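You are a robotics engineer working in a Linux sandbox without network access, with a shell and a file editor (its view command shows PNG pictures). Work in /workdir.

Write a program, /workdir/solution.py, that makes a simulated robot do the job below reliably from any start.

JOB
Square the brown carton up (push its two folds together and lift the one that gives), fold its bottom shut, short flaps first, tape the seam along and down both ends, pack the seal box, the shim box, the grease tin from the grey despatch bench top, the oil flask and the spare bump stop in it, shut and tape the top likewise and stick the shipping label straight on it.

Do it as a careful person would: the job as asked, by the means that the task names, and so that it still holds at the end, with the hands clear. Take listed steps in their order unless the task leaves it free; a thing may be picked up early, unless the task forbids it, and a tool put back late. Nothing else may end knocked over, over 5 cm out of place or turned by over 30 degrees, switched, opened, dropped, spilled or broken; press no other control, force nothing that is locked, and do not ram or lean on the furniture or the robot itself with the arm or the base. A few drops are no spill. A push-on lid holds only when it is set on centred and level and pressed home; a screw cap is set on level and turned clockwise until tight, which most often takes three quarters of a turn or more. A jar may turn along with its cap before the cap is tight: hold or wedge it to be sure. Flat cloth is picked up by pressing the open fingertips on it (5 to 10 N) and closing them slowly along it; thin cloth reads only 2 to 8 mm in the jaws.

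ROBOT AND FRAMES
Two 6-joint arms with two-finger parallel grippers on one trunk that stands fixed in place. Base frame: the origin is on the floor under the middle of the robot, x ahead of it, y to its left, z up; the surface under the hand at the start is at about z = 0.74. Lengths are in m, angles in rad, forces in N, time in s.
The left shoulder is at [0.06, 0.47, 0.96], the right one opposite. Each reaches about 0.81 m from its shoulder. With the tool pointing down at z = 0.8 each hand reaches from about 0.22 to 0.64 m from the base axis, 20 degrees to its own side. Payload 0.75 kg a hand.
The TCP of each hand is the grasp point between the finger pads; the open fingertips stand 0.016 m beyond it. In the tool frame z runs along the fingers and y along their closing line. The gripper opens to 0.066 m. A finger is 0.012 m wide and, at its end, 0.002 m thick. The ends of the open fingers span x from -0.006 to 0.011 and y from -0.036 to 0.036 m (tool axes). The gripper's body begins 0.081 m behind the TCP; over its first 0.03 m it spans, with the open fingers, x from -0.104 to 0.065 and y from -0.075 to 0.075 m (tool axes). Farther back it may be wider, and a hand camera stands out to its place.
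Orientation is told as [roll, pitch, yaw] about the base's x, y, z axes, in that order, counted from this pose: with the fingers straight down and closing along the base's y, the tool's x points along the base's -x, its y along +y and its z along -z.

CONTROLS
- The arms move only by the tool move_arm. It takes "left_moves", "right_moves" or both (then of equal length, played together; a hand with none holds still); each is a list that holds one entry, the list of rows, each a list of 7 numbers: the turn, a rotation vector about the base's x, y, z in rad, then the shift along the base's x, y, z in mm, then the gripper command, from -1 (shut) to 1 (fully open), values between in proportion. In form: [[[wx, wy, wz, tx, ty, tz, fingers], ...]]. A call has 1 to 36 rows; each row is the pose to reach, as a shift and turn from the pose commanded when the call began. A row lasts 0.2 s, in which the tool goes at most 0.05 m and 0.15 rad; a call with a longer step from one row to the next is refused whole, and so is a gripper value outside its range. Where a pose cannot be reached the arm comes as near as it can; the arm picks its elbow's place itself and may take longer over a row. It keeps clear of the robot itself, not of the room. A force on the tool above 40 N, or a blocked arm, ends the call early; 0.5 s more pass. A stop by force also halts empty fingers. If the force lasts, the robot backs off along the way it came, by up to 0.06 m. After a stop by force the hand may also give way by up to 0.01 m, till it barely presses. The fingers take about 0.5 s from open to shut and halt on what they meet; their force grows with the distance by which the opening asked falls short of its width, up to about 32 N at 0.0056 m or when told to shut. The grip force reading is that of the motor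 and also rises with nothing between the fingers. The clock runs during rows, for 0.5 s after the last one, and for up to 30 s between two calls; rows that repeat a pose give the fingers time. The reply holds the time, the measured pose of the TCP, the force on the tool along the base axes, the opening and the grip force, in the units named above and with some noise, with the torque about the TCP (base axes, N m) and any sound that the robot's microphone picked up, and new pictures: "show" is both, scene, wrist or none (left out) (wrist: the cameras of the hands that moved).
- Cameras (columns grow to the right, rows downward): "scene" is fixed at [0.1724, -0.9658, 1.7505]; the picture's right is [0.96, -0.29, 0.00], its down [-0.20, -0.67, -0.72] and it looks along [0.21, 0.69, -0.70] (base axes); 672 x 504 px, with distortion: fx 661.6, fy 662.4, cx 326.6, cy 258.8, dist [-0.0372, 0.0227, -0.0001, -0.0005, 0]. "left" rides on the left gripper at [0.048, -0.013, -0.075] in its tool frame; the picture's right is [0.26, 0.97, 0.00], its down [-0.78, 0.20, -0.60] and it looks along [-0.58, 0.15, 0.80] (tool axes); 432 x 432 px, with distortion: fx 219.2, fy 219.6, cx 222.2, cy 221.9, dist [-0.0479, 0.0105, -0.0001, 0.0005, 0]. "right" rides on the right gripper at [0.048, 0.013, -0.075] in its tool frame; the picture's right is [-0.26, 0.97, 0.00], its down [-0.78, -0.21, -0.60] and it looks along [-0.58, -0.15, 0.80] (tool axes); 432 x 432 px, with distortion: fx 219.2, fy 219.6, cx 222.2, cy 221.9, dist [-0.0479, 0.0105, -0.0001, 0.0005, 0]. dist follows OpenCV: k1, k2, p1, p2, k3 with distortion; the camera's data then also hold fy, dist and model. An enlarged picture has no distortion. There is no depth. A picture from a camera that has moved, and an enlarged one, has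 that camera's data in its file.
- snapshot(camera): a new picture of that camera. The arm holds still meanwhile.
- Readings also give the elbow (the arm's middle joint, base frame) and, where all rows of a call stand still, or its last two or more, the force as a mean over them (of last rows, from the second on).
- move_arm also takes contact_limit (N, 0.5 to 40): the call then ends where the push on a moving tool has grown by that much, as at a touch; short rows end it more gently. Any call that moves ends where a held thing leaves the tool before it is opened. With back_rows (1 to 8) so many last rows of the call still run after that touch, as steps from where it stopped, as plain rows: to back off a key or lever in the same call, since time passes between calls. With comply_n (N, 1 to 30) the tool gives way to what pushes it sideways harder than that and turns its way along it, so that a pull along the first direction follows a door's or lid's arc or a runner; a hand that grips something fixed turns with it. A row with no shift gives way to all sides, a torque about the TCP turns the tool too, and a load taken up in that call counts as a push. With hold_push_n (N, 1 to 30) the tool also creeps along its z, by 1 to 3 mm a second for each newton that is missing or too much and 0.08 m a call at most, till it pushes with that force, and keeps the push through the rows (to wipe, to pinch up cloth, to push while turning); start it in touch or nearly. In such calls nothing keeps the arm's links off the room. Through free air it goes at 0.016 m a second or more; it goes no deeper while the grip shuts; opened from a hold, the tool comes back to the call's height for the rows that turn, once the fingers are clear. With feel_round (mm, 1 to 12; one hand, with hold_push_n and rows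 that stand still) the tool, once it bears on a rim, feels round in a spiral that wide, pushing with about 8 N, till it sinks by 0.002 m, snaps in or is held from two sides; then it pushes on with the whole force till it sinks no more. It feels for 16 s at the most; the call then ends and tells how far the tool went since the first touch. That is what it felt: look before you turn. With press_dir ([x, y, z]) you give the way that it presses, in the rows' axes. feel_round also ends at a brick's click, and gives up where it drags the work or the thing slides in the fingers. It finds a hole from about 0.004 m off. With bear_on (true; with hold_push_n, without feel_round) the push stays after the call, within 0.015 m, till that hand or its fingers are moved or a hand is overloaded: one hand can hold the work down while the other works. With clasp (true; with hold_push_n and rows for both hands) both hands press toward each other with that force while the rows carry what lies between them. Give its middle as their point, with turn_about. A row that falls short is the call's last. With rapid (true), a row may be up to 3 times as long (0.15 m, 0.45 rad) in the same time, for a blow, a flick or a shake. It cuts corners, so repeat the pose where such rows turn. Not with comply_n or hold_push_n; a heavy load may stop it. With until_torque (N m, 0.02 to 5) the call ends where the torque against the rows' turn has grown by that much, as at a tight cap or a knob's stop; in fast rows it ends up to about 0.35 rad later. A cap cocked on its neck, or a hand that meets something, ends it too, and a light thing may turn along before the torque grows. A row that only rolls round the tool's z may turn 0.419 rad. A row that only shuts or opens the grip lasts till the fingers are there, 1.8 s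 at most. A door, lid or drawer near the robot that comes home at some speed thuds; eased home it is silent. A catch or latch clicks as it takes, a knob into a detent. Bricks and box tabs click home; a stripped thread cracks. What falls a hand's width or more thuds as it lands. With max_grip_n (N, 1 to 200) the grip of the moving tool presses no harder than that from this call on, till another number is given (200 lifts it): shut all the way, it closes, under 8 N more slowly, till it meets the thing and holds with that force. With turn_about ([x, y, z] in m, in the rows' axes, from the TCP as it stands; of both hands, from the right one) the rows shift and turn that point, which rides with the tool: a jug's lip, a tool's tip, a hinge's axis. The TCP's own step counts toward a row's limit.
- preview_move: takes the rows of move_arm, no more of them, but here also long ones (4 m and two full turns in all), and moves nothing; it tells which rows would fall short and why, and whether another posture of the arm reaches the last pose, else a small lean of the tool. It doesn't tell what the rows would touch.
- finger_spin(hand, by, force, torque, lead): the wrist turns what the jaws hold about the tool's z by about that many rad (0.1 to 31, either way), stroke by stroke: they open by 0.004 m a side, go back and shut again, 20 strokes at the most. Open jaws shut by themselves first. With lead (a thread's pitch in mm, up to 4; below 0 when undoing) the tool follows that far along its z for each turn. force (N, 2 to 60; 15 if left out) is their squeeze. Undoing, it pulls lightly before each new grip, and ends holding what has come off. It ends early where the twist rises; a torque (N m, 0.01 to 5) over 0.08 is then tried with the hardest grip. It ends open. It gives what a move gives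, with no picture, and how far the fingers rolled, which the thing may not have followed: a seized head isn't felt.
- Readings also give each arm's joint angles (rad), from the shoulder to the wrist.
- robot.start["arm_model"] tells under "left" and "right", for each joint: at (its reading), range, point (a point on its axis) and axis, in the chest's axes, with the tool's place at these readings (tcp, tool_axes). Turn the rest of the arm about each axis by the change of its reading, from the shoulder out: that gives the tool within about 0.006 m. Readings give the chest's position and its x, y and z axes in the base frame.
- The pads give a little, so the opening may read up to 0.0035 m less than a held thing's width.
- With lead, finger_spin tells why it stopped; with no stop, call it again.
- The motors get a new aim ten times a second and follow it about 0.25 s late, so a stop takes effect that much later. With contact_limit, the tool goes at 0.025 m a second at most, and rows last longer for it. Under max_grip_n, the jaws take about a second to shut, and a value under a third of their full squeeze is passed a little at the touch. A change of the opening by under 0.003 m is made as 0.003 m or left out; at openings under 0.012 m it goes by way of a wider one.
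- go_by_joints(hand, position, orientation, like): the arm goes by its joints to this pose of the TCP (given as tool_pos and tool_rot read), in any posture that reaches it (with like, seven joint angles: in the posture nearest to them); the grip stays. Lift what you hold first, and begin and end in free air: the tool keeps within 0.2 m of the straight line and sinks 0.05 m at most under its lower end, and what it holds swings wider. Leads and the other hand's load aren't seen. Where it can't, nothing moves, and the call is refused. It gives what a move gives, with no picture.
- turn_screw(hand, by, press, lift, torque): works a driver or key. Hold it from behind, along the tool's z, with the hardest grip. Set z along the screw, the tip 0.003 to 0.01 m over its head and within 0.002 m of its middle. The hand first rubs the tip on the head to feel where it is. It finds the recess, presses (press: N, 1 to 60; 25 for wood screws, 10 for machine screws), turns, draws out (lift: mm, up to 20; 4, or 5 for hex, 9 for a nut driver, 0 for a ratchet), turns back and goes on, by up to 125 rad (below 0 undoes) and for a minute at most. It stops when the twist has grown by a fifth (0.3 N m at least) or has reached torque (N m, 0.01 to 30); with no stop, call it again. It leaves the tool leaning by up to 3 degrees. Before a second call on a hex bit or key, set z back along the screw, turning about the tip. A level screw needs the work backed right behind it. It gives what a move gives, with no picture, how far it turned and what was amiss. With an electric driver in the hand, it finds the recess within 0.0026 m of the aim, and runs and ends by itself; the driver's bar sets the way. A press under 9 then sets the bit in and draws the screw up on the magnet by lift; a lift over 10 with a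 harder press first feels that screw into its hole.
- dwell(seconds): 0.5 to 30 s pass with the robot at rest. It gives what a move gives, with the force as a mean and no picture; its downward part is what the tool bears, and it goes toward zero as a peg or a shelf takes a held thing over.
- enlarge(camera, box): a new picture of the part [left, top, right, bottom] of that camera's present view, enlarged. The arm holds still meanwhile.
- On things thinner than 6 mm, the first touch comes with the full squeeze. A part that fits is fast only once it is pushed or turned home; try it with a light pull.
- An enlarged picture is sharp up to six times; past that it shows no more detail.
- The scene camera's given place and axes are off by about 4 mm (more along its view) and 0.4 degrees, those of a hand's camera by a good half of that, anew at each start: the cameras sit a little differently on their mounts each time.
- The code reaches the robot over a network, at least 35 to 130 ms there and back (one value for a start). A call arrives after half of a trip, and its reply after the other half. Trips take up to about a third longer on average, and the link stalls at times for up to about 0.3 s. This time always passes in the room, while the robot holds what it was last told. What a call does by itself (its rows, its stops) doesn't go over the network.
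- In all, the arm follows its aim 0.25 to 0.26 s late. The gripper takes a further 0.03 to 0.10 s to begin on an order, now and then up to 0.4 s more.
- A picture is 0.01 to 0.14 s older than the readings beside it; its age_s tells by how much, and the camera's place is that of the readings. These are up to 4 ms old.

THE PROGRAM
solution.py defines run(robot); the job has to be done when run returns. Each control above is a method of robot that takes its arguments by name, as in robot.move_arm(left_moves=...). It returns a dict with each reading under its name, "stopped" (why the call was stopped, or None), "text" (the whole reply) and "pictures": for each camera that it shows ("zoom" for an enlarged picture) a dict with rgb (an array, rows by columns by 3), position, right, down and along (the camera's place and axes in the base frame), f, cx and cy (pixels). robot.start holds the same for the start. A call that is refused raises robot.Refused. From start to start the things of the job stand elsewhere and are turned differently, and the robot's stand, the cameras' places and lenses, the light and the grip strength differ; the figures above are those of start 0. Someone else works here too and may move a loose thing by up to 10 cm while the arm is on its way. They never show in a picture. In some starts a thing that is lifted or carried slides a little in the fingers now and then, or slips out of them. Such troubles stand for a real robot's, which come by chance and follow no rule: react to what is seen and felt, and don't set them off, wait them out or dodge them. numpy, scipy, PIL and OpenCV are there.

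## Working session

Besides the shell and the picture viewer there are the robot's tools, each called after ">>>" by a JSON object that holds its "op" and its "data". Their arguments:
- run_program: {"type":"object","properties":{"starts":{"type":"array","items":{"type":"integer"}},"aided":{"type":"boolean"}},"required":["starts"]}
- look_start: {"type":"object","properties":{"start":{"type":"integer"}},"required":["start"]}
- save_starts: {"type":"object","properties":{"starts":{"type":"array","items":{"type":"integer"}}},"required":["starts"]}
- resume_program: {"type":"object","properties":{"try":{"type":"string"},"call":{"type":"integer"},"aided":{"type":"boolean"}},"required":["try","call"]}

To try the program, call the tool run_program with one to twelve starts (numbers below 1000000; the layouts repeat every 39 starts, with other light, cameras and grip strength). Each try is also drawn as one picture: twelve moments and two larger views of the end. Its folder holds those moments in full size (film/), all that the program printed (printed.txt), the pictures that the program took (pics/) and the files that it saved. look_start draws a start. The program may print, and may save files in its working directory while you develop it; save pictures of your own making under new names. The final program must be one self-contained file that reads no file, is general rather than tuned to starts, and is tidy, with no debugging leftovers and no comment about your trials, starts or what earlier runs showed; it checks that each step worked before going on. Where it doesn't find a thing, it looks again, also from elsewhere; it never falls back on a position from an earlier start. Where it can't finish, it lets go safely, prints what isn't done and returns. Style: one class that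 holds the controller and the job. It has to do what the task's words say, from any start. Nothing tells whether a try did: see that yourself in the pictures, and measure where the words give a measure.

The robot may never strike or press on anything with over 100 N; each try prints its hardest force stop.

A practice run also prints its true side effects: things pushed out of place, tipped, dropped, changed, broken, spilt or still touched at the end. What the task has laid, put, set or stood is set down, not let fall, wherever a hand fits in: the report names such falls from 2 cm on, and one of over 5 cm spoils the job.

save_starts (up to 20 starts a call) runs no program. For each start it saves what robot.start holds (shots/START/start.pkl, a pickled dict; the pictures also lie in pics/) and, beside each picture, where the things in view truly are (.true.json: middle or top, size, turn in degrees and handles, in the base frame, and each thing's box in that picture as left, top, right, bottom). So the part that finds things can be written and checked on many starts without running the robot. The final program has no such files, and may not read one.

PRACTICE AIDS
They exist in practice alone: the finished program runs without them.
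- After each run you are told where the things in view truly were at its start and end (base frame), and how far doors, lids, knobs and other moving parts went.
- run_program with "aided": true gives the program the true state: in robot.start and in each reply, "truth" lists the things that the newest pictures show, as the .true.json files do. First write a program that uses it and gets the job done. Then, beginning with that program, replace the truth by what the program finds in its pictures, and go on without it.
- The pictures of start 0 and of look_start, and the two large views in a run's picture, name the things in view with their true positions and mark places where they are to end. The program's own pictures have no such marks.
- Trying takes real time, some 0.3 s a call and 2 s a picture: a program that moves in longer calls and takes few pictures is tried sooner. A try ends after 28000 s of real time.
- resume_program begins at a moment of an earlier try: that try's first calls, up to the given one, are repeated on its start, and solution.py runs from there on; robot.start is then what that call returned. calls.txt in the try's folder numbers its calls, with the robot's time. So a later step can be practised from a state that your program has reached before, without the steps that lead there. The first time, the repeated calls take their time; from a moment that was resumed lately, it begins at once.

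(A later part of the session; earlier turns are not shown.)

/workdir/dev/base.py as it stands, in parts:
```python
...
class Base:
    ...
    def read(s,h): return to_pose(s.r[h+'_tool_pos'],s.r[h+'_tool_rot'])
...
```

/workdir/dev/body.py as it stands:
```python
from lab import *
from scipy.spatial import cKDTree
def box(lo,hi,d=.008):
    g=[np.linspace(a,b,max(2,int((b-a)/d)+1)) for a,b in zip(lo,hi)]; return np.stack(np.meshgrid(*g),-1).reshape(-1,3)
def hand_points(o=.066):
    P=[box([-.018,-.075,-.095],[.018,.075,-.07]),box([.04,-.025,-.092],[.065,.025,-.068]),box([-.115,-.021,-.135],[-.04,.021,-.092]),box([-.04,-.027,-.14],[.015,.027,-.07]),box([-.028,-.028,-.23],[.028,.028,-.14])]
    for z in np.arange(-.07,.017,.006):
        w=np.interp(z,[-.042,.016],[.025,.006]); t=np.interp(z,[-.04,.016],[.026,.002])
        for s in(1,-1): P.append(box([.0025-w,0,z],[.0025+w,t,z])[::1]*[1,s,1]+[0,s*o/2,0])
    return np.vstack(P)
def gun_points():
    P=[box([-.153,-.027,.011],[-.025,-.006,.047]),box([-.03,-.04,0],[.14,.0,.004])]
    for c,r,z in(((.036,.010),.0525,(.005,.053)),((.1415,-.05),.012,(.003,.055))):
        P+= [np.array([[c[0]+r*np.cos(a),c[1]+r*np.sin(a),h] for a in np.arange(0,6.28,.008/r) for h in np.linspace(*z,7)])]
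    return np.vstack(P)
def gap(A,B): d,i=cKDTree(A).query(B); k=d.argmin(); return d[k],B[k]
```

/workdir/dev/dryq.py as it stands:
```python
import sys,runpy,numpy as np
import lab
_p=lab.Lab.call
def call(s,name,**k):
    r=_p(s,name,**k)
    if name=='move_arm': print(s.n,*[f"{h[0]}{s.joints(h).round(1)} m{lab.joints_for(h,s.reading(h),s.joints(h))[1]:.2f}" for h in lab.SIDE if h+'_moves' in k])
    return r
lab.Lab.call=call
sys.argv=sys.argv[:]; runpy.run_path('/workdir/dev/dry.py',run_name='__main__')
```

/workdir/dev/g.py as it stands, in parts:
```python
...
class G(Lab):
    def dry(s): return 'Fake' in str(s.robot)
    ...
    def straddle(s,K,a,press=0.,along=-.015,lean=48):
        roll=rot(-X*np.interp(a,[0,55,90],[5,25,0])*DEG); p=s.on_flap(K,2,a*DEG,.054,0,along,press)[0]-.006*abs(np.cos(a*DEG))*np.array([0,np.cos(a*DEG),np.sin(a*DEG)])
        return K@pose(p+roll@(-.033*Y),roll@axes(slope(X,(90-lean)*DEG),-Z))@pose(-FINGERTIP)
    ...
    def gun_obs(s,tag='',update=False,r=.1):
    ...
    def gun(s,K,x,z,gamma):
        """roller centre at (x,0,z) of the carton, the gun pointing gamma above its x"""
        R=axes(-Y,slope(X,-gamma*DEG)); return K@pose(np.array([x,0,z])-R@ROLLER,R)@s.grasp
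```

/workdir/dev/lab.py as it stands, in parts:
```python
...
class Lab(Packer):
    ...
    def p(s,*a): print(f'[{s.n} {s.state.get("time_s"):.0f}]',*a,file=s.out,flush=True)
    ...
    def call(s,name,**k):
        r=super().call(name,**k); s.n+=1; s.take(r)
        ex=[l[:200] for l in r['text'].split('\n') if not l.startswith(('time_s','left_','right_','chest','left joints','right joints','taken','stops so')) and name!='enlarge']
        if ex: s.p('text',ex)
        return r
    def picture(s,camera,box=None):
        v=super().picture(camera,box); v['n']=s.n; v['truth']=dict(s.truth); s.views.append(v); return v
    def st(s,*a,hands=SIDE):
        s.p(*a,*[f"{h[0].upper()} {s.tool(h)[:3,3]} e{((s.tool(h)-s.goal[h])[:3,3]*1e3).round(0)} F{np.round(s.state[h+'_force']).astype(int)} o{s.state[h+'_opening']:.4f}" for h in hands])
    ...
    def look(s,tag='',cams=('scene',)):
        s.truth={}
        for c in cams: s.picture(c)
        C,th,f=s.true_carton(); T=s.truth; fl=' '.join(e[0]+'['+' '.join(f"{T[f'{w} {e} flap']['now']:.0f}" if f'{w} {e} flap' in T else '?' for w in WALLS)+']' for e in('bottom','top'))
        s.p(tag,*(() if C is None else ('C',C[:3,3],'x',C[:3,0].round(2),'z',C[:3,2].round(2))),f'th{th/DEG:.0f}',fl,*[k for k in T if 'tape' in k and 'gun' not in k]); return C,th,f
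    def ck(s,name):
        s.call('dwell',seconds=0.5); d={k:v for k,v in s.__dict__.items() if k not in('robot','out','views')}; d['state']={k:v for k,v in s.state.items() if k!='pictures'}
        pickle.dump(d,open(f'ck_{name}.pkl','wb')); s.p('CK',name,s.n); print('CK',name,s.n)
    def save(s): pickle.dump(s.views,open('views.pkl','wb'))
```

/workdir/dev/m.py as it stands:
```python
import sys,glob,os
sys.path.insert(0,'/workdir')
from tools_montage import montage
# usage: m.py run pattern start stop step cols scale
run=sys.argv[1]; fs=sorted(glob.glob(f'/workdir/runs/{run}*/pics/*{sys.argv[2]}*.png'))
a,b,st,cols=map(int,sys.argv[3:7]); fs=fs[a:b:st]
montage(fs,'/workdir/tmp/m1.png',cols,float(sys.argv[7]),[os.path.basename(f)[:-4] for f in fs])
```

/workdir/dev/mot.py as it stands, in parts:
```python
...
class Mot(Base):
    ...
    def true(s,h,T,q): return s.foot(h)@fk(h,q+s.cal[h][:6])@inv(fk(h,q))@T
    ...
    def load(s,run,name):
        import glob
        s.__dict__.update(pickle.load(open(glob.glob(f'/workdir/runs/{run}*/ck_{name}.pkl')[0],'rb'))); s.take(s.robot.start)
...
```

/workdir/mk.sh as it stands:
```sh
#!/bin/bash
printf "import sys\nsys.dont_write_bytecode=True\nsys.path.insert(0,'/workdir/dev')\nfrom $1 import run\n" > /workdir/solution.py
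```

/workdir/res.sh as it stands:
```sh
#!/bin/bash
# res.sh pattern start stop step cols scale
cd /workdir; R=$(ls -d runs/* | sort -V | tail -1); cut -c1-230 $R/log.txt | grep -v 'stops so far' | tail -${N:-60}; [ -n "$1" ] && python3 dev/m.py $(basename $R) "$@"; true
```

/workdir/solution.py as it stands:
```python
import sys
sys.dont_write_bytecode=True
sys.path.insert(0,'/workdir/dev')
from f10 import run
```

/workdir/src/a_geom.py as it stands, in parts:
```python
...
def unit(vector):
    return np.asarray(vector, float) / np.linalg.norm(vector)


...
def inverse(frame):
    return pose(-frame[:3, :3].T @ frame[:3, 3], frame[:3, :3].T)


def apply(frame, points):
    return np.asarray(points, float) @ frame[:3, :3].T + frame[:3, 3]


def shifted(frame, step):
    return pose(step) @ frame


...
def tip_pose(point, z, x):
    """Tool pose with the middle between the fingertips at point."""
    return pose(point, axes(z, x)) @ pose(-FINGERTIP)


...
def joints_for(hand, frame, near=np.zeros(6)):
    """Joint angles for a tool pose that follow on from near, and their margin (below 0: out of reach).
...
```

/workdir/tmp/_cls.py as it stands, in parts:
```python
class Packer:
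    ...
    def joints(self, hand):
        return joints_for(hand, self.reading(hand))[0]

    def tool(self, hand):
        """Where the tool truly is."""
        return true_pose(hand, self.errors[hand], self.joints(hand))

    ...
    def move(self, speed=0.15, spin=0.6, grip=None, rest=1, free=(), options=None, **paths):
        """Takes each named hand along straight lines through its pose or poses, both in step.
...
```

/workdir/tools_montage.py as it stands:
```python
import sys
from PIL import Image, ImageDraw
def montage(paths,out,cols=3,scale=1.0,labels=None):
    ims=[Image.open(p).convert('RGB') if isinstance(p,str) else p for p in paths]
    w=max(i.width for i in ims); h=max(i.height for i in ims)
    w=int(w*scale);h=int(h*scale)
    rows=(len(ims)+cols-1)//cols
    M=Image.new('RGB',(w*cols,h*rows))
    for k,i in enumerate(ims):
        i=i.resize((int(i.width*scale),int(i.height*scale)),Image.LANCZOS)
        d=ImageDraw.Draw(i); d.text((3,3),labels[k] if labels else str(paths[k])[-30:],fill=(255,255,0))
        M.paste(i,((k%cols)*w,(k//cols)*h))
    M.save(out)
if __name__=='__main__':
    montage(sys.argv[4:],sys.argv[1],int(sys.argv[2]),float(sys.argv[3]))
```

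>>> {"op": "resume_program", "data": {"try": "034_start21", "call": 110, "aided": true}}

```text
start 21: the program ran to its end; ended at 177 s after 35 calls; force stops 0; side effects: w carton back bottom is still touched; w carton front bottom is still touched; w gun is still touched; picture: runs/035_start21/film.png
truly, at the start (base frame, m): brown carton middle [0.37, -0.065, 0.742], turned -90.0 degrees; seal box middle [0.255, 0.235, 0.756], turned -87.0 degrees; brown carton inside top [0.325, -0.065, 0.828], turned -90.0 degrees; shim box middle [0.565, 0.08, 0.751], turned 93.0 degrees; grease tin middle [0.33, 0.135, 0.753], turned -80.0 degrees; oil flask middle [0.34, 0.243, 0.755], turned -93.0 degrees; spare bump stop middle [0.433, 0.264, 0.76], turned -16.0 degrees; shipping label middle [0.525, 0.195, 0.815], turned -90.0 degrees; brown carton left wall middle [0.37, -0.03, 0.749], turned to 2.0 degrees (shut 90.0, open 0.0); brown carton left bottom flap middle [0.28, -0.03, 0.749], turned to 0.0 degrees (shut 90.0, open 0.0); brown carton front bottom flap middle [0.276, -0.065, 0.742], turned to 0.0 degrees (shut 90.0, open 0.0); brown carton left top flap middle [0.46, -0.03, 0.749], turned to 0.0 degrees (shut 90.0, open 0.0); brown carton front top flap middle [0.464, -0.065, 0.742], turned to 0.0 degrees (shut 90.0, open 0.0); brown carton back wall middle [0.37, -0.235, 0.752], turned to 178.0 degrees (shut 90.0, open 0.0); brown carton back bottom flap middle [0.276, -0.235, 0.752], turned to 0.0 degrees (shut 90.0, open 0.0); brown carton back top flap middle [0.464, -0.235, 0.752], turned to 0.0 degrees (shut 90.0, open 0.0)
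truly, at the end (base frame, m): brown carton middle [0.305, -0.159, 0.876], turned -35.0 degrees; seal box middle [0.255, 0.235, 0.756], turned -87.0 degrees; brown carton inside top [0.355, -0.088, 0.921], turned -35.0 degrees; shim box middle [0.565, 0.08, 0.751], turned 93.0 degrees; oil flask middle [0.34, 0.255, 0.755], turned -93.0 degrees; spare bump stop middle [0.433, 0.264, 0.76], turned -16.0 degrees; shipping label middle [0.525, 0.195, 0.815], turned -90.0 degrees; brown carton front bottom flap middle [0.33, -0.124, 0.927], turned to 90.3 degrees (shut 90.0, open 0.0); brown carton left bottom flap middle [0.291, -0.044, 0.923], turned to 90.0 degrees (shut 90.0, open 0.0); brown carton back bottom flap middle [0.382, -0.053, 0.927], turned to 90.3 degrees (shut 90.0, open 0.0); red tape gun middle [0.406, -0.124, 1.091], turned -31.0 degrees; brown carton right bottom flap middle [0.42, -0.134, 0.923], turned to 90.0 degrees (shut 90.0, open 0.0); brown carton left wall middle [0.257, -0.018, 0.876], turned to 89.3 degrees (shut 90.0, open 0.0); brown carton back wall middle [0.407, -0.018, 0.876], turned to 90.7 degrees (shut 90.0, open 0.0); brown carton right wall middle [0.456, -0.159, 0.876], turned to 89.3 degrees (shut 90.0, open 0.0); brown carton front top flap middle [0.305, -0.159, 0.783], turned to 0.5 degrees (shut 90.0, open 0.0)
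truly, parts that move: brown carton left wall turns from 90 (shut) to 0 (open) degrees: 2 at the start, 2 to 89.9 on the way, 89.3 at the end; brown carton left bottom flap turns from 90 (shut) to 0 (open) degrees: 0 at the start, 0 to 90 on the way, 90 at the end; brown carton front bottom flap turns from 90 (shut) to 0 (open) degrees: 0 at the start, 0 to 90.3 on the way, 90.3 at the end; brown carton left top flap turns from 90 (shut) to 0 (open) degrees: 0 at the start, 0 to 0 on the way, 0 at the end; brown carton front top flap turns from 90 (shut) to 0 (open) degrees: 0 at the start, -2.1 to 0.6 on the way, 0.5 at the end; brown carton back wall turns from 90 (shut) to 0 (open) degrees: 178 at the start, 90.1 to 178 on the way, 90.7 at the end; brown carton back bottom flap turns from 90 (shut) to 0 (open) degrees: 0 at the start, 0 to 90.3 on the way, 90.3 at the end; brown carton back top flap turns from 90 (shut) to 0 (open) degrees: 0 at the start, -0.5 to 2.2 on the way, -0.3 at the end
CK gun 124
```

```bash
cd /workdir; N=110 ./res.sh zoom 1 100 1 5 0.45; cp tmp/m1.png tmp/m2.png; python3 dev/m.py 035 left 0 100 1 4 0.8
```

```text
[115 152] grasp R [ 0.357 -0.52   0.764] e[-1. -2. -1.] F[-2 -1  6] o0.0220
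[118 155] lifted roller [ 0.406 -0.257  0.051] slip [ -3.  -1.  -2.  -0. -11.  -1.] L [ 0.326 -0.081  0.945] e[ 0. -5. 14.] F[ 0  0 12] o0.0661 R [ 0.354 -0.52   0.959] e[-5. -1. -6.] F[  3   0 -11] o0.0217
[120 162] up roller [ 0.168 -0.003  0.121] slip [-1.  0. -1. -1. -0.  0.] L [ 0.326 -0.081  0.945] e[ 0. -5. 14.] F[ 0 -1 11] o0.0661 R [ 0.514 -0.191  1.185] e[3. 0. 1.] F[-13  -6 -15] o0.0217
[122 164] low roller [ 0.16  -0.004 -0.004] slip [-0.  1. -0.  3.  0. -0.] L [ 0.326 -0.081  0.945] e[ 0. -5. 14.] F[ 0  0 11] o0.0661 R [ 0.506 -0.185  1.061] e[ 1. -1. -4.] F[14  7 -2] o0.0217
[123 164]  C [ 0.356 -0.089  0.875] x [ 0.82 -0.58  0.  ] z [-0. -0.  1.] th89 b[90 90 90 90] t[1 ? -0 ?]
[124 165] CK gun 124
[126 166] (0.135, 0, -85) roller [ 0.138 -0.001  0.001] slip [ 1. -0.  0.  0.  0.  0.] L [ 0.326 -0.081  0.945] e[ 0. -5. 14.] F[-1  0 11] o0.0661 R [ 0.485 -0.172  1.065] e[-0. -1.  1.] F[13  6 -1] o0.0217
[127 166]  C [ 0.356 -0.089  0.875] x [ 0.82 -0.58  0.  ] z [-0. -0.  1.] th89 b[90 90 90 90] t[1 ? -0 ?]
[129 168] (0.125, 0, -85) roller [ 0.136 -0.002  0.002] slip [ 0.  0.  0. -1.  0.  0.] L [ 0.326 -0.081  0.945] e[ 0. -5. 14.] F[ 0  0 12] o0.0661 R [ 0.48  -0.171  1.066] e[ 4. -6.  2.] F[15  5 -2] o0.0217
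[130 168]  C [ 0.356 -0.089  0.875] x [ 0.82 -0.58  0.  ] z [-0. -0.  1.] th89 b[90 90 90 90] t[1 ? -0 ?]
[132 170] (0.125, 0.025, -85) roller [ 0.137 -0.002  0.027] slip [ 1. -0.  1. -1.  0.  0.] L [ 0.326 -0.081  0.945] e[-0. -5. 14.] F[ 0  0 11] o0.0661 R [ 0.48  -0.17   1.091] e[ 3. -6.  2.] F[  5   0 -10] o0.0217
[133 170]  C [ 0.356 -0.089  0.875] x [ 0.82 -0.58  0.  ] z [-0. -0.  1.] th89 b[90 90 90 90] t[1 ? -0 ?]
[135 171] (0.125, 0.05, -85) roller [ 0.133 -0.002  0.056] slip [1. 0. 0. 1. 0. 0.] L [ 0.326 -0.081  0.945] e[-0. -5. 14.] F[ 0  1 11] o0.0661 R [ 0.479 -0.169  1.12 ] e[ 2. -4.  6.] F[-2 -4 -9] o0.0217
[136 171]  C [ 0.356 -0.089  0.875] x [ 0.82 -0.58  0.  ] z [-0. -0.  1.] th89 b[90 90 90 90] t[1 ? -0 ?]
[138 173] (0.118, 0.058, -80) roller [0.126 0.003 0.062] slip [ 0. -0.  0. -3. -0. -0.] L [ 0.326 -0.081  0.945] e[-0. -5. 14.] F[ 0  1 11] o0.0661 R [ 0.461 -0.153  1.128] e[ 3. -2.  4.] F[13  7  2] o0.0217
[139 173]  C [ 0.356 -0.089  0.875] x [ 0.82 -0.58  0.  ] z [-0. -0.  1.] th89 b[90 90 90 90] t[1 ? -0 ?]
[140 175] text ['heard: rip']
[141 175] (0.09, 0.056, -75) roller [0.092 0.005 0.065] slip [ 1.  0.  0. -2. -0. -0.] L [ 0.326 -0.081  0.945] e[-0. -5. 13.] F[-1  0 10] o0.0661 R [ 0.42  -0.125  1.129] e[-1. -0.  8.] F[8 7 6] o0.0217
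[142 175]  C [ 0.356 -0.089  0.875] x [ 0.82 -0.58  0.  ] z [-0.  0.  1.] th89 b[90 90 90 90] t[0 ? -0 ?]
[143 177] text ['heard: rip']
[144 177] (0.05, 0.056, -75) roller [0.053 0.005 0.065] slip [ 1. -0.  1. -2. -0. -0.] L [ 0.326 -0.081  0.945] e[-0. -5. 13.] F[ 0  1 11] o0.0661 R [ 0.387 -0.102  1.129] e[-1. -0.  8.] F[6 5 0] o0.0217
[145 177]  C [ 0.356 -0.089  0.875] x [ 0.82 -0.58  0.  ] z [0. 0. 1.] th89 b[90 90 90 90] t[0 ? ? ?]
```

View /workdir/tmp/m2.png

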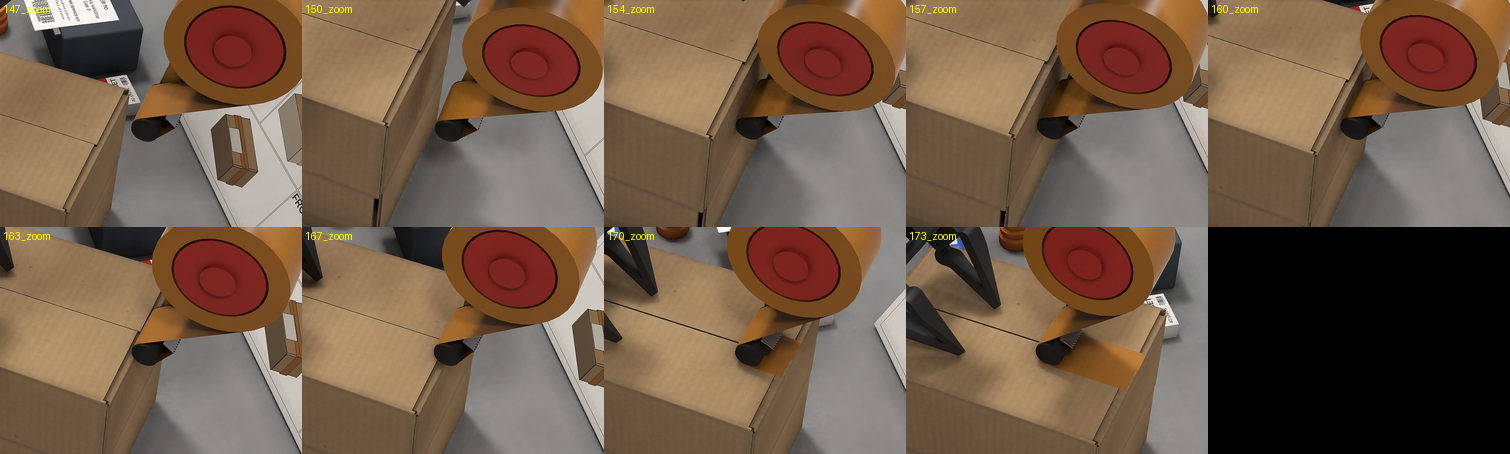

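View /workdir/tmp/m1.png

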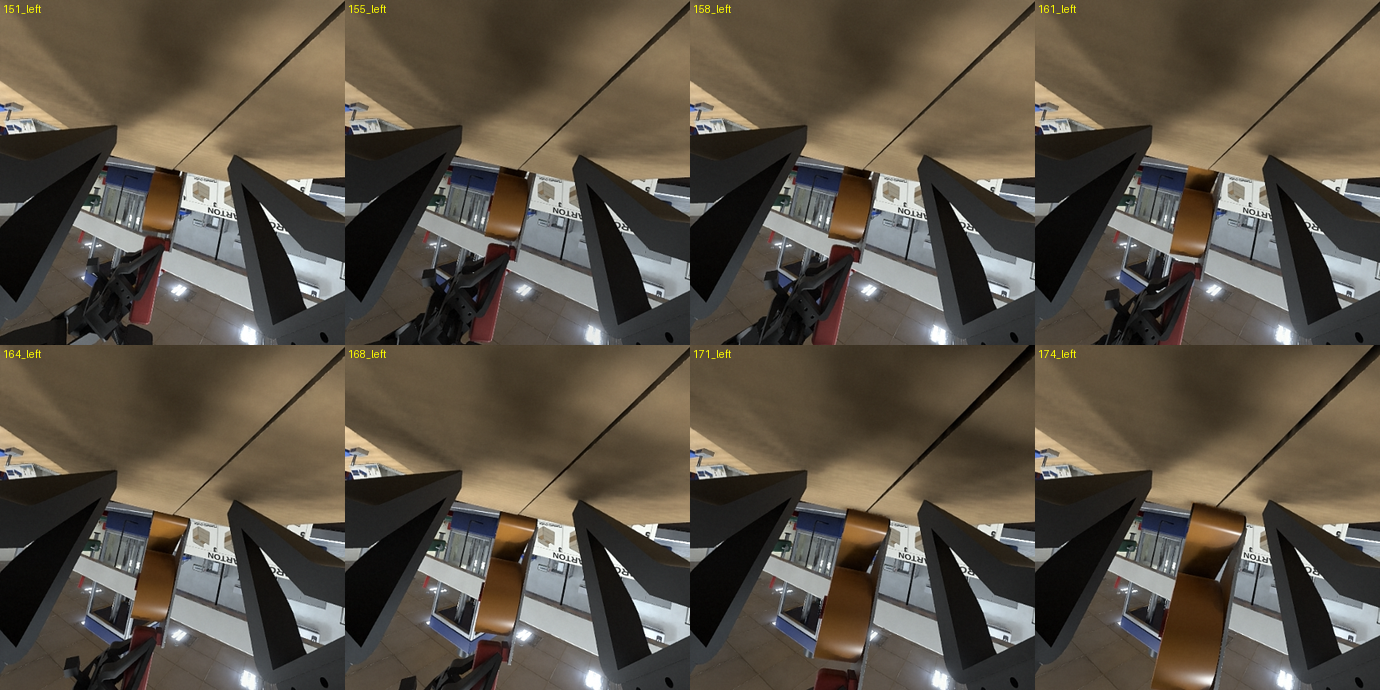

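```bash
cd /workdir; cat > dev/f11.py <<'E'
from g import *
def run(robot):
    s=G(robot,resume=('035','gun')); K=s.K
    for a in((.125,0,-85),(.113,0,-85),(.113,.012,-85),(.105,.012,-85),(.105,.024,-85),(.118,.024,-105),(.118,.04,-105)):
        s.move(right=s.gun(K,*a),speed=.04); s.gun_obs(str(a),r=.07); s.look('',['left'])
E
./mk.sh f11; cd dev; python3 dryq.py f11 035 gun | tail -4
```

```text
137 r[ 0.6  0.1  1.5  0.2  0.9 -0.4] m0.69
140 r[ 0.3  0.3  1.3  0.6  1.2 -0.6] m0.80
143 r[ 0.3  0.3  1.2  0.6  1.2 -0.6] m0.72
dry ok 175.5
```

>>> {"op": "resume_program", "data": {"try": "035_start21", "call": 124, "aided": true}}

```text
start 21: the program ran to its end; ended at 176 s after 21 calls; force stops 0; side effects: w carton back bottom is still touched; w carton front bottom is still touched; w gun is still touched; picture: runs/036_start21/film.png
truly, at the start (base frame, m): brown carton middle [0.37, -0.065, 0.742], turned -90.0 degrees; seal box middle [0.255, 0.235, 0.756], turned -87.0 degrees; brown carton inside top [0.325, -0.065, 0.828], turned -90.0 degrees; shim box middle [0.565, 0.08, 0.751], turned 93.0 degrees; grease tin middle [0.33, 0.135, 0.753], turned -80.0 degrees; oil flask middle [0.34, 0.243, 0.755], turned -93.0 degrees; spare bump stop middle [0.433, 0.264, 0.76], turned -16.0 degrees; shipping label middle [0.525, 0.195, 0.815], turned -90.0 degrees; brown carton left wall middle [0.37, -0.03, 0.749], turned to 2.0 degrees (shut 90.0, open 0.0); brown carton left bottom flap middle [0.28, -0.03, 0.749], turned to 0.0 degrees (shut 90.0, open 0.0); brown carton front bottom flap middle [0.276, -0.065, 0.742], turned to 0.0 degrees (shut 90.0, open 0.0); brown carton left top flap middle [0.46, -0.03, 0.749], turned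 to 0.0 degrees (shut 90.0, open 0.0); brown carton front top flap middle [0.464, -0.065, 0.742], turned to 0.0 degrees (shut 90.0, open 0.0); brown carton back wall middle [0.37, -0.235, 0.752], turned to 178.0 degrees (shut 90.0, open 0.0); brown carton back bottom flap middle [0.276, -0.235, 0.752], turned to 0.0 degrees (shut 90.0, open 0.0); brown carton back top flap middle [0.464, -0.235, 0.752], turned to 0.0 degrees (shut 90.0, open 0.0)
truly, at the end (base frame, m): brown carton middle [0.305, -0.159, 0.876], turned -35.0 degrees; seal box middle [0.255, 0.235, 0.756], turned -87.0 degrees; brown carton inside top [0.355, -0.088, 0.921], turned -35.0 degrees; shim box middle [0.565, 0.08, 0.751], turned 93.0 degrees; oil flask middle [0.34, 0.255, 0.755], turned -93.0 degrees; spare bump stop middle [0.433, 0.264, 0.76], turned -16.0 degrees; shipping label middle [0.525, 0.195, 0.815], turned -90.0 degrees; brown carton front bottom flap middle [0.33, -0.124, 0.927], turned to 89.5 degrees (shut 90.0, open 0.0); brown carton left bottom flap middle [0.291, -0.043, 0.923], turned to 90.0 degrees (shut 90.0, open 0.0); brown carton back bottom flap middle [0.382, -0.053, 0.927], turned to 90.3 degrees (shut 90.0, open 0.0); red tape gun middle [0.528, -0.214, 1.043], turned 142.0 degrees; brown carton right bottom flap middle [0.42, -0.133, 0.923], turned to 90.0 degrees (shut 90.0, open 0.0); brown carton back wall middle [0.407, -0.018, 0.876], turned to 90.7 degrees (shut 90.0, open 0.0); brown carton right wall middle [0.455, -0.159, 0.876], turned to 89.3 degrees (shut 90.0, open 0.0); brown carton front top flap middle [0.305, -0.159, 0.783], turned to 0.5 degrees (shut 90.0, open 0.0); brown carton right top flap middle [0.455, -0.159, 0.787], turned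 to -0.0 degrees (shut 90.0, open 0.0)
truly, parts that move: brown carton left wall turns from 90 (shut) to 0 (open) degrees: 2 at the start, 2 to 2 on the way, 2 at the end; brown carton left bottom flap turns from 90 (shut) to 0 (open) degrees: 0 at the start, 0 to 90 on the way, 90 at the end; brown carton front bottom flap turns from 90 (shut) to 0 (open) degrees: 0 at the start, 0 to 89.6 on the way, 89.5 at the end; brown carton left top flap turns from 90 (shut) to 0 (open) degrees: 0 at the start, 0 to 0 on the way, 0 at the end; brown carton front top flap turns from 90 (shut) to 0 (open) degrees: 0 at the start, 0 to 0.6 on the way, 0.5 at the end; brown carton back wall turns from 90 (shut) to 0 (open) degrees: 178 at the start, 90.7 to 178 on the way, 90.7 at the end; brown carton back bottom flap turns from 90 (shut) to 0 (open) degrees: 0 at the start, 0 to 90.3 on the way, 90.3 at the end; brown carton back top flap turns from 90 (shut) to 0 (open) degrees: 0 at the start, 0 to 0 on the way, 0 at the end
```

```bash
cd /workdir; N=110 ./res.sh zoom 0 100 1 4 0.5
```

```text
[126 167] (0.125, 0, -85) roller [ 0.137 -0.003  0.002] slip [ 1. -0.  0.  0.  0. -0.] L [ 0.326 -0.081  0.945] e[ 0. -5. 14.] F[-1  0 11] o0.0661 R [ 0.48  -0.17   1.066] e[ 3. -6.  2.] F[13  5 -2] o0.0217
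[127 167]  C [ 0.356 -0.089  0.875] x [ 0.82 -0.58  0.  ] z [-0.  0.  1.] th89 b[90 90 90 90] t[1 -0 ? ?]
[129 168] (0.113, 0, -85) roller [ 0.137 -0.004  0.002] slip [ 0. -0.  1. -1.  0. -0.] L [ 0.326 -0.081  0.945] e[ 0. -5. 14.] F[-1  0 10] o0.0661 R [ 0.475 -0.169  1.067] e[  8. -11.   3.] F[16  5 -1] o0.0217
[130 168]  C [ 0.356 -0.089  0.875] x [ 0.82 -0.58  0.  ] z [-0.  0.  1.] th89 b[90 90 90 90] t[1 -0 ? ?]
[132 169] (0.113, 0.012, -85) roller [ 0.137 -0.004  0.013] slip [ 1. -1.  1. -2. -0. -0.] L [ 0.326 -0.081  0.945] e[ 0. -5. 14.] F[ 1 -1 11] o0.0661 R [ 0.474 -0.168  1.078] e[  7. -11.   1.] F[ 6 -1 -9] o0.0217
[133 169]  C [ 0.356 -0.089  0.875] x [ 0.82 -0.58  0.  ] z [-0.  0.  1.] th89 b[90 90 90 90] t[1 -0 ? ?]
[134 170] text ['heard: rip']
[135 170] (0.105, 0.012, -85) roller [ 0.138 -0.005  0.015] slip [ 0. -1.  1. -3.  0. -1.] L [ 0.326 -0.081  0.945] e[-0. -5. 14.] F[-2  0 10] o0.0661 R [ 0.47  -0.167  1.08 ] e[  9. -14.   3.] F[15  4 -1] o0.0220
[136 170]  C [ 0.356 -0.089  0.875] x [ 0.82 -0.58  0.  ] z [-0.  0.  1.] th89 b[90 90 90 90] t[1 -0 ? ?]
[138 172] (0.105, 0.024, -85) roller [ 0.137 -0.005  0.026] slip [ 0.  0.  0. -1. -0. -1.] L [ 0.326 -0.081  0.945] e[-0. -5. 14.] F[-2  0 11] o0.0661 R [ 0.47  -0.166  1.091] e[ 10. -13.   2.] F[  5  -1 -10] o0.0220
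[139 172]  C [ 0.356 -0.089  0.875] x [ 0.82 -0.58  0.  ] z [-0.  0.  1.] th89 b[90 90 90 90] t[1 -0 ? ?]
[141 175] (0.118, 0.024, -105) roller [ 0.137 -0.001  0.022] slip [-0.  0.  0. -1.  0. -2.] L [ 0.326 -0.081  0.945] e[-0. -5. 14.] F[ 0  0 11] o0.0661 R [ 0.527 -0.204  1.075] e[ 4. -6.  4.] F[-11  -4  -8] o0.0220
[142 175]  C [ 0.356 -0.089  0.875] x [ 0.82 -0.58  0.01] z [-0.    0.01  1.  ] th89 b[90 90 90 90] t[0 -0 ? ?]
[144 176] (0.118, 0.04, -105) roller [0.137 0.    0.038] slip [-0. -0.  1. -3.  0. -2.] L [ 0.326 -0.081  0.945] e[-0. -5. 14.] F[ 0  0 11] o0.0661 R [ 0.526 -0.204  1.09 ] e[ 4. -6.  3.] F[-11  -5  -9] o0.0220
[145 176]  C [ 0.356 -0.089  0.875] x [ 0.82 -0.58  0.01] z [-0.    0.01  1.  ] th89 b[90 90 90 90] t[0 -0 ? ?]
```

View /workdir/tmp/m1.png

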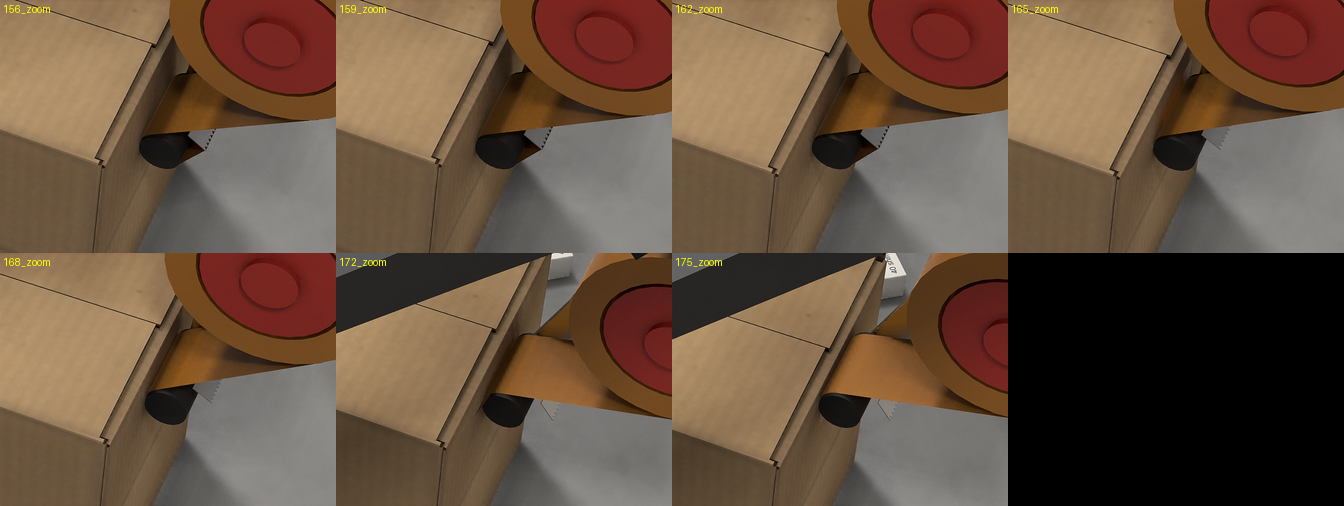

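```bash
cd /workdir; python3 - <<'E'
from PIL import Image
ims=[Image.open(f'runs/036_start21/pics/{n}_zoom.png') for n in(168,175)]
o=Image.new('RGB',(1344,504)); [o.paste(i,(672*k,0)) for k,i in enumerate(ims)]; o.save('tmp/m1.png')
E
grep -n -i -B1 -A3 'rip' runs/036_start21/calls.txt | head -20; ls runs/036_start21 runs/036_start21/film; python3 -c "
import json;d=json.load(open('runs/036_start21/pics/175_zoom.true.json'));print(d.keys());print([t['name'] for t in d['things']])"
```

```text
runs/036_start21:
calls.txt
film
film.png
log.txt
pics
printed.txt
solution.py

runs/036_start21/film:
00_140s.png
01_140s.png
02_147s.png
03_147s.png
04_155s.png
05_155s.png
06_164s.png
07_164s.png
08_175s.png
09_175s.png
10_176s.png
11_176s.pngTraceback (most recent call last):
  File "<string>", line 2, in <module>
    import json;d=json.load(open('runs/036_start21/pics/175_zoom.true.json'));print(d.keys());print([t['name'] for t in d['things']])
                            ~~~~^^^^^^^^^^^^^^^^^^^^^^^^^^^^^^^^^^^^^^^^^^^^
FileNotFoundError: [Errno 2] No such file or directory: 'runs/036_start21/pics/175_zoom.true.json'
```

View /workdir/tmp/m1.png

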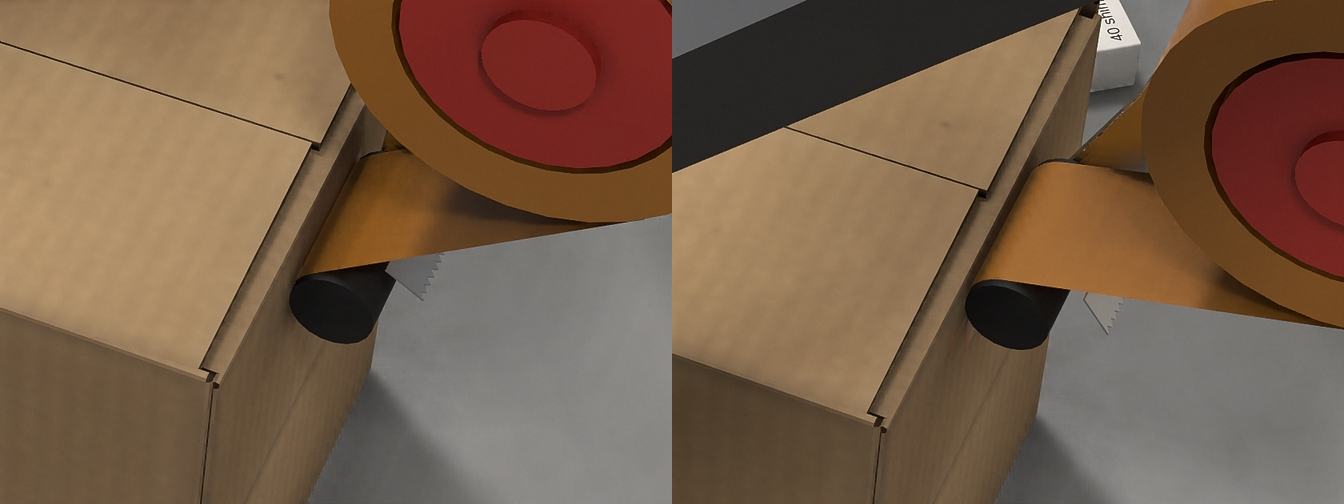

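```bash
cd /workdir; python3 - <<'E'
s=open('dev/lab.py').read()
s=s.replace("        if ex: s.p('text',ex)\n","        if ex: s.p('text',ex)\n        if name=='move_arm' and not r['stopped'] and 'hold_push_n' not in k:\n            with open('lag.txt','a') as f:\n                for h in SIDE: q=s.joints(h); print(SIDE[h],*q,*joints_for(h,s.command[h],q)[0],*r[h+'_force'],*r[h+'_ft_torque'],file=f)\n")
open('dev/lab.py','w').write(s)
s=open('dev/g.py').read()
s+='''    def side_hold(s,K,press,x=-.02,y=.062):
        return K@tip_pose([x,y,CREASE[0]+CARD+.003-press],-unit([-.5,.45,.74]),-Y)
'''
open('dev/g.py','w').write(s)
E
cat > dev/f11.py <<'E'
from g import *
from body import *
def run(robot):
    s=G(robot,resume=('035','gun')); K=s.K
    def go(*A):
        for a in A:
            s.move(right=s.gun(K,*a),speed=.04); s.gun_obs(str(a),r=.11)
            if s.dry(): print(a,gap(apply(s.tool('left'),hand_points()),np.r_[apply(s.tool('right'),hand_points(.02)),apply(s.tool('right')@inverse(s.grasp),gun_points())])[0])
    go((.10,0,-88),(.10,.03,-88),(.112,.05,-88),(.11,.056,-85),(.08,.055,-80),(.04,.055,-80)); s.look('',['left','scene'])
    s.move(left=[s.straddle(K,90,-.012),shifted(s.straddle(K,90,-.04),-K[:3,0]*.02)],speed=.06,free=['left']); s.look('left off')
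    s.move(left=s.side_hold(K,-.025),free=['left']); s.move(left=s.side_hold(K,.016),speed=.05); s.look('side hold'); s.ck('half')
    go((-.04,.055,-62),(-.115,.055,-40)); s.look()
    go((-.128,.052,-35),(-.124,.035,-35),(-.118,0,-35)); s.look(); s.ck('down')
    go((-.118,0,-45),(-.118,0,-55),(-.118,0,-65),(-.16,0,-65),(-.18,.06,-65)); s.look()
E
./mk.sh f11; cd dev; python3 dry.py f11 035 gun | tail -24
```

```text
(0.1, 0, -88) 0.07962723786097808
(0.1, 0.03, -88) 0.09769177947762102
(0.112, 0.05, -88) 0.11417595121109508
(0.11, 0.056, -85) 0.10851562061149593
(0.08, 0.055, -80) 0.0726261181002621
(0.04, 0.055, -80) 0.0421674715086401
CK half 144
(-0.04, 0.055, -62) 0.009569438829632963
(-0.115, 0.055, -40) 0.01110067781937606
(-0.128, 0.052, -35) 0.012304724698039185
(-0.124, 0.035, -35) 0.014019033931661599
(-0.118, 0, -35) 0.024123194460179236
CK down 157
(-0.118, 0, -45) 0.01733158298985411
(-0.118, 0, -55) 0.017379057299964428
(-0.118, 0, -65) 0.013122134186550859
(-0.16, 0, -65) 0.015555096578678908
(-0.18, 0.06, -65) 0.04379001242136945
dry ok 205.7
```

```bash
cd /workdir; sed -i 's/x=-.02,y=.062/x=-.0,y=.064/; s/unit(\[-.5,.45,.74\])/unit([-.4,.56,.72])/' dev/g.py; cd dev; python3 dry.py f11 035 gun | tail -14
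```

```text
(0.04, 0.055, -80) 0.0421674715086401
CK half 144
(-0.04, 0.055, -62) 0.025212410010648518
(-0.115, 0.055, -40) 0.03317119202469901
(-0.128, 0.052, -35) 0.04284298166802687
(-0.124, 0.035, -35) 0.042861534421329235
(-0.118, 0, -35) 0.0438420035945564
CK down 157
(-0.118, 0, -45) 0.04112091569674028
(-0.118, 0, -55) 0.033318054312647394
(-0.118, 0, -65) 0.03310350816902087
(-0.16, 0, -65) 0.04115794441736381
(-0.18, 0.06, -65) 0.06841213170229685
dry ok 205.7
```

>>> {"op": "resume_program", "data": {"try": "035_start21", "call": 124, "aided": true}}

```text
start 21: the program ran to its end; ended at 209 s after 44 calls; force stops 0; side effects: w carton back bottom is still touched; w gun is still touched; picture: runs/037_start21/film.png
truly, at the start (base frame, m): brown carton middle [0.37, -0.065, 0.742], turned -90.0 degrees; seal box middle [0.255, 0.235, 0.756], turned -87.0 degrees; brown carton inside top [0.325, -0.065, 0.828], turned -90.0 degrees; shim box middle [0.565, 0.08, 0.751], turned 93.0 degrees; grease tin middle [0.33, 0.135, 0.753], turned -80.0 degrees; oil flask middle [0.34, 0.243, 0.755], turned -93.0 degrees; spare bump stop middle [0.433, 0.264, 0.76], turned -16.0 degrees; shipping label middle [0.525, 0.195, 0.815], turned -90.0 degrees; brown carton left wall middle [0.37, -0.03, 0.749], turned to 2.0 degrees (shut 90.0, open 0.0); brown carton left bottom flap middle [0.28, -0.03, 0.749], turned to 0.0 degrees (shut 90.0, open 0.0); brown carton front bottom flap middle [0.276, -0.065, 0.742], turned to 0.0 degrees (shut 90.0, open 0.0); brown carton left top flap middle [0.46, -0.03, 0.749], turned to 0.0 degrees (shut 90.0, open 0.0); brown carton front top flap middle [0.464, -0.065, 0.742], turned to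 0.0 degrees (shut 90.0, open 0.0); brown carton back wall middle [0.37, -0.235, 0.752], turned to 178.0 degrees (shut 90.0, open 0.0); brown carton back bottom flap middle [0.276, -0.235, 0.752], turned to 0.0 degrees (shut 90.0, open 0.0); brown carton back top flap middle [0.464, -0.235, 0.752], turned to 0.0 degrees (shut 90.0, open 0.0)
truly, at the end (base frame, m): brown carton middle [0.304, -0.162, 0.876], turned -35.0 degrees; seal box middle [0.255, 0.235, 0.756], turned -87.0 degrees; brown carton inside top [0.354, -0.091, 0.921], turned -35.0 degrees; shim box middle [0.565, 0.08, 0.751], turned 93.0 degrees; grease tin middle [0.331, 0.141, 0.753], turned -80.0 degrees; oil flask middle [0.34, 0.255, 0.755], turned -93.0 degrees; spare bump stop middle [0.433, 0.264, 0.76], turned -16.0 degrees; shipping label middle [0.525, 0.195, 0.815], turned -90.0 degrees; brown carton back bottom flap middle [0.381, -0.057, 0.927], turned to 90.3 degrees (shut 90.0, open 0.0); red tape gun middle [0.193, 0.025, 1.089], turned -37.0 degrees; brown carton back wall middle [0.406, -0.021, 0.876], turned to 90.8 degrees (shut 90.0, open 0.0); brown carton left bottom flap middle [0.29, -0.047, 0.923], turned to 90.0 degrees (shut 90.0, open 0.0); brown carton right bottom flap middle [0.419, -0.137, 0.923], turned to 90.0 degrees (shut 90.0, open 0.0); brown carton front bottom flap middle [0.329, -0.127, 0.927], turned to 90.2 degrees (shut 90.0, open 0.0); brown carton left wall middle [0.255, -0.021, 0.876], turned to 89.2 degrees (shut 90.0, open 0.0); brown carton right wall middle [0.454, -0.162, 0.876], turned to 89.2 degrees (shut 90.0, open 0.0)
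truly, parts that move: brown carton left wall turns from 90 (shut) to 0 (open) degrees: 2 at the start, 2 to 89.3 on the way, 89.2 at the end; brown carton left bottom flap turns from 90 (shut) to 0 (open) degrees: 0 at the start, 0 to 90 on the way, 90 at the end; brown carton front bottom flap turns from 90 (shut) to 0 (open) degrees: 0 at the start, 0 to 90.3 on the way, 90.2 at the end; brown carton left top flap turns from 90 (shut) to 0 (open) degrees: 0 at the start, 0 to 2.8 on the way, 2.7 at the end; brown carton front top flap turns from 90 (shut) to 0 (open) degrees: 0 at the start, 0 to 0.6 on the way, 0.2 at the end; brown carton back wall turns from 90 (shut) to 0 (open) degrees: 178 at the start, 90.7 to 178 on the way, 90.8 at the end; brown carton back bottom flap turns from 90 (shut) to 0 (open) degrees: 0 at the start, 0 to 90.3 on the way, 90.3 at the end; brown carton back top flap turns from 90 (shut) to 0 (open) degrees: 0 at the start, 0 to 0 on the way, 0 at the end
CK half 144
CK down 157
```

```bash
cd /workdir; N=110 ./res.sh zoom 0 100 1 4 0.55
```

```text
[125 167] text ['heard: rip']
[126 167] (0.1, 0, -88) roller [ 0.138 -0.004  0.001] slip [-0. -0.  1. -2.  0. -2.] L [ 0.326 -0.081  0.945] e[ 0. -5. 14.] F[-1  0 11] o0.0661 R [ 0.476 -0.171  1.066] e[ 12. -15.   3.] F[15  3 -2] o0.0220
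[127 169] text ['heard: rip']
[128 169] (0.1, 0.03, -88) roller [ 0.137 -0.005  0.03 ] slip [ 0.  0.  0. -1. -0. -2.] L [ 0.326 -0.081  0.945] e[ 0. -5. 14.] F[-2  0 11] o0.0661 R [ 0.475 -0.17   1.095] e[ 11. -14.   2.] F[  7  -2 -10] o0.0220
[129 170] text ['heard: rip']
[130 170] (0.112, 0.05, -88) roller [ 0.135 -0.003  0.054] slip [-0. -0.  1. -1.  0. -2.] L [ 0.326 -0.081  0.945] e[-0. -5. 14.] F[ 0  1 12] o0.0661 R [ 0.478 -0.171  1.119] e[ 4. -8.  6.] F[-4 -6 -5] o0.0220
[132 171] (0.11, 0.056, -85) roller [0.128 0.002 0.06 ] slip [ 0.  0.  1. -3. -0. -2.] L [ 0.326 -0.081  0.945] e[-0. -5. 14.] F[-1  0 11] o0.0661 R [ 0.468 -0.161  1.125] e[ 4. -5.  4.] F[12  5  3] o0.0220
[133 174] text ['heard: rip']
[134 174] (0.08, 0.055, -80) roller [0.085 0.004 0.065] slip [ 0.  0.  0. -2.  1. -1.] L [ 0.326 -0.081  0.944] e[-0. -5. 13.] F[ 0  0 11] o0.0661 R [ 0.427 -0.128  1.13 ] e[ 0.  1. 10.] F[9 8 5] o0.0220
[135 176] text ['heard: rip']
[136 176] (0.04, 0.055, -80) roller [0.044 0.005 0.065] slip [ 0.  0.  1. -2.  1. -1.] L [ 0.326 -0.081  0.944] e[-0. -5. 13.] F[-1 -1 11] o0.0661 R [ 0.393 -0.105  1.13 ] e[-1.  1. 10.] F[8 8 4] o0.0220
[138 176]  C [ 0.356 -0.088  0.875] x [ 0.82 -0.58 -0.  ] z [0. 0. 1.] th89 b[90 90 90 90] t[0 ? ? ?]
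[140 178] left off C [ 0.356 -0.088  0.875] x [ 0.82 -0.58 -0.  ] z [0. 0. 1.] th89 b[90 90 90 90] t[0 ? ? ?]
[143 183] side hold C [ 0.355 -0.092  0.875] x [ 0.82 -0.58  0.  ] z [-0.  0.  1.] th89 b[90 90 90 90] t[? -0 ? ?]
[144 184] CK half 144
[145 188] text ['heard: rip, rip']
[146 188] (-0.04, 0.055, -62) roller [-0.036  0.001  0.066] slip [ 1.  0.  1. -2.  1. -1.] L [ 0.398 -0.03   0.957] e[ 3. -6. 30.] F[ 0  4 22] o0.0651 R [ 0.279 -0.026  1.119] e[-1.  0.  8.] F[ -1 -10  -7] o0.0220
[147 193] text ['heard: snap']
[148 193] (-0.115, 0.055, -40) roller [-0.113  0.001  0.066] slip [ 1.  0.  1. -2.  1. -1.] L [ 0.398 -0.03   0.957] e[ 3. -6. 30.] F[-1  4 22] o0.0651 R [0.165 0.055 1.083] e[-2.  1.  6.] F[  2 -13  -5] o0.0220
[149 193]  C [ 0.355 -0.092  0.875] x [ 0.82 -0.58  0.  ] z [-0.  0.  1.] th89 b[90 90 90 90] t[? -0 ? ?]
[150 195] text ['heard: rip']
[151 195] (-0.128, 0.052, -35) roller [-0.13  -0.     0.057] slip [ 1.  0.  1. -1.  1. -0.] L [ 0.398 -0.03   0.957] e[ 3. -6. 30.] F[-1  3 22] o0.0651 R [0.145 0.07  1.066] e[-2.  1.  4.] F[  2 -15  -5] o0.0217
[153 196] (-0.124, 0.035, -35) roller [-0.133  0.001  0.035] slip [ 1. -0.  0. -2.  1.  0.] L [ 0.398 -0.03   0.957] e[ 3. -6. 30.] F[-1  4 22] o0.0651 R [0.142 0.07  1.045] e[-8.  3. -0.] F[-5 20 -4] o0.0217
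[155 198] (-0.118, 0, -35) roller [-0.134  0.    -0.   ] slip [ 1.  0.  1. -2.  1.  1.] L [ 0.398 -0.03   0.957] e[ 3. -6. 30.] F[-2  4 21] o0.0648 R [0.143 0.066 1.014] e[-12.   3.   3.] F[-4  3  1] o0.0220
[156 198]  C [ 0.355 -0.092  0.875] x [ 0.82 -0.58 -0.  ] z [ 0. -0.  1.] th89 b[90 90 90 90] t[? ? ? 3]
[157 199] CK down 157
[159 201] (-0.118, 0, -45) roller [-0.132 -0.    -0.001] slip [-0.  0.  0. -2.  1.  1.] L [ 0.398 -0.03   0.957] e[ 3. -6. 30.] F[-3  3 22] o0.0651 R [0.165 0.052 1.033] e[-11.   4.   1.] F[-4 18 -4] o0.0220
[160 203] text ['heard: snap']
[161 203] (-0.118, 0, -55) roller [-0.138 -0.001 -0.   ] slip [ 0.  0.  1. -1.  1.  1.] L [ 0.398 -0.03   0.957] e[ 3. -6. 30.] F[-2  4 22] o0.0651 R [0.185 0.036 1.05 ] e[-14.   5.   2.] F[-3 16 -2] o0.0220
[163 205] (-0.118, 0, -65) roller [-0.143 -0.001  0.004] slip [ 0.  1.  1. -1.  1.  1.] L [ 0.398 -0.03   0.957] e[ 3. -6. 30.] F[-1  4 22] o0.0648 R [0.208 0.02  1.066] e[-16.   6.   6.] F[-3 16  0] o0.0220
[165 207] (-0.16, 0, -65) roller [-0.164 -0.001  0.003] slip [-0.  0.  1. -1.  1.  1.] L [ 0.398 -0.03   0.957] e[ 3. -6. 30.] F[-1  4 22] o0.0651 R [0.188 0.039 1.062] e[-3.  1.  3.] F[  1 -12  -8] o0.0220
[167 209] (-0.18, 0.06, -65) roller [-0.186 -0.001  0.063] slip [-0.  0.  0. -1.  1.  1.] L [ 0.398 -0.03   0.957] e[ 3. -6. 30.] F[-2  5 21] o0.0651 R [0.172 0.051 1.124] e[-2.  1.  4.] F[  0 -13 -10] o0.0220
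[168 209]  C [ 0.355 -0.092  0.875] x [ 0.82 -0.58  0.  ] z [-0.  0.  1.] th89 b[90 90 90 90] t[? -0 ? ?]
```

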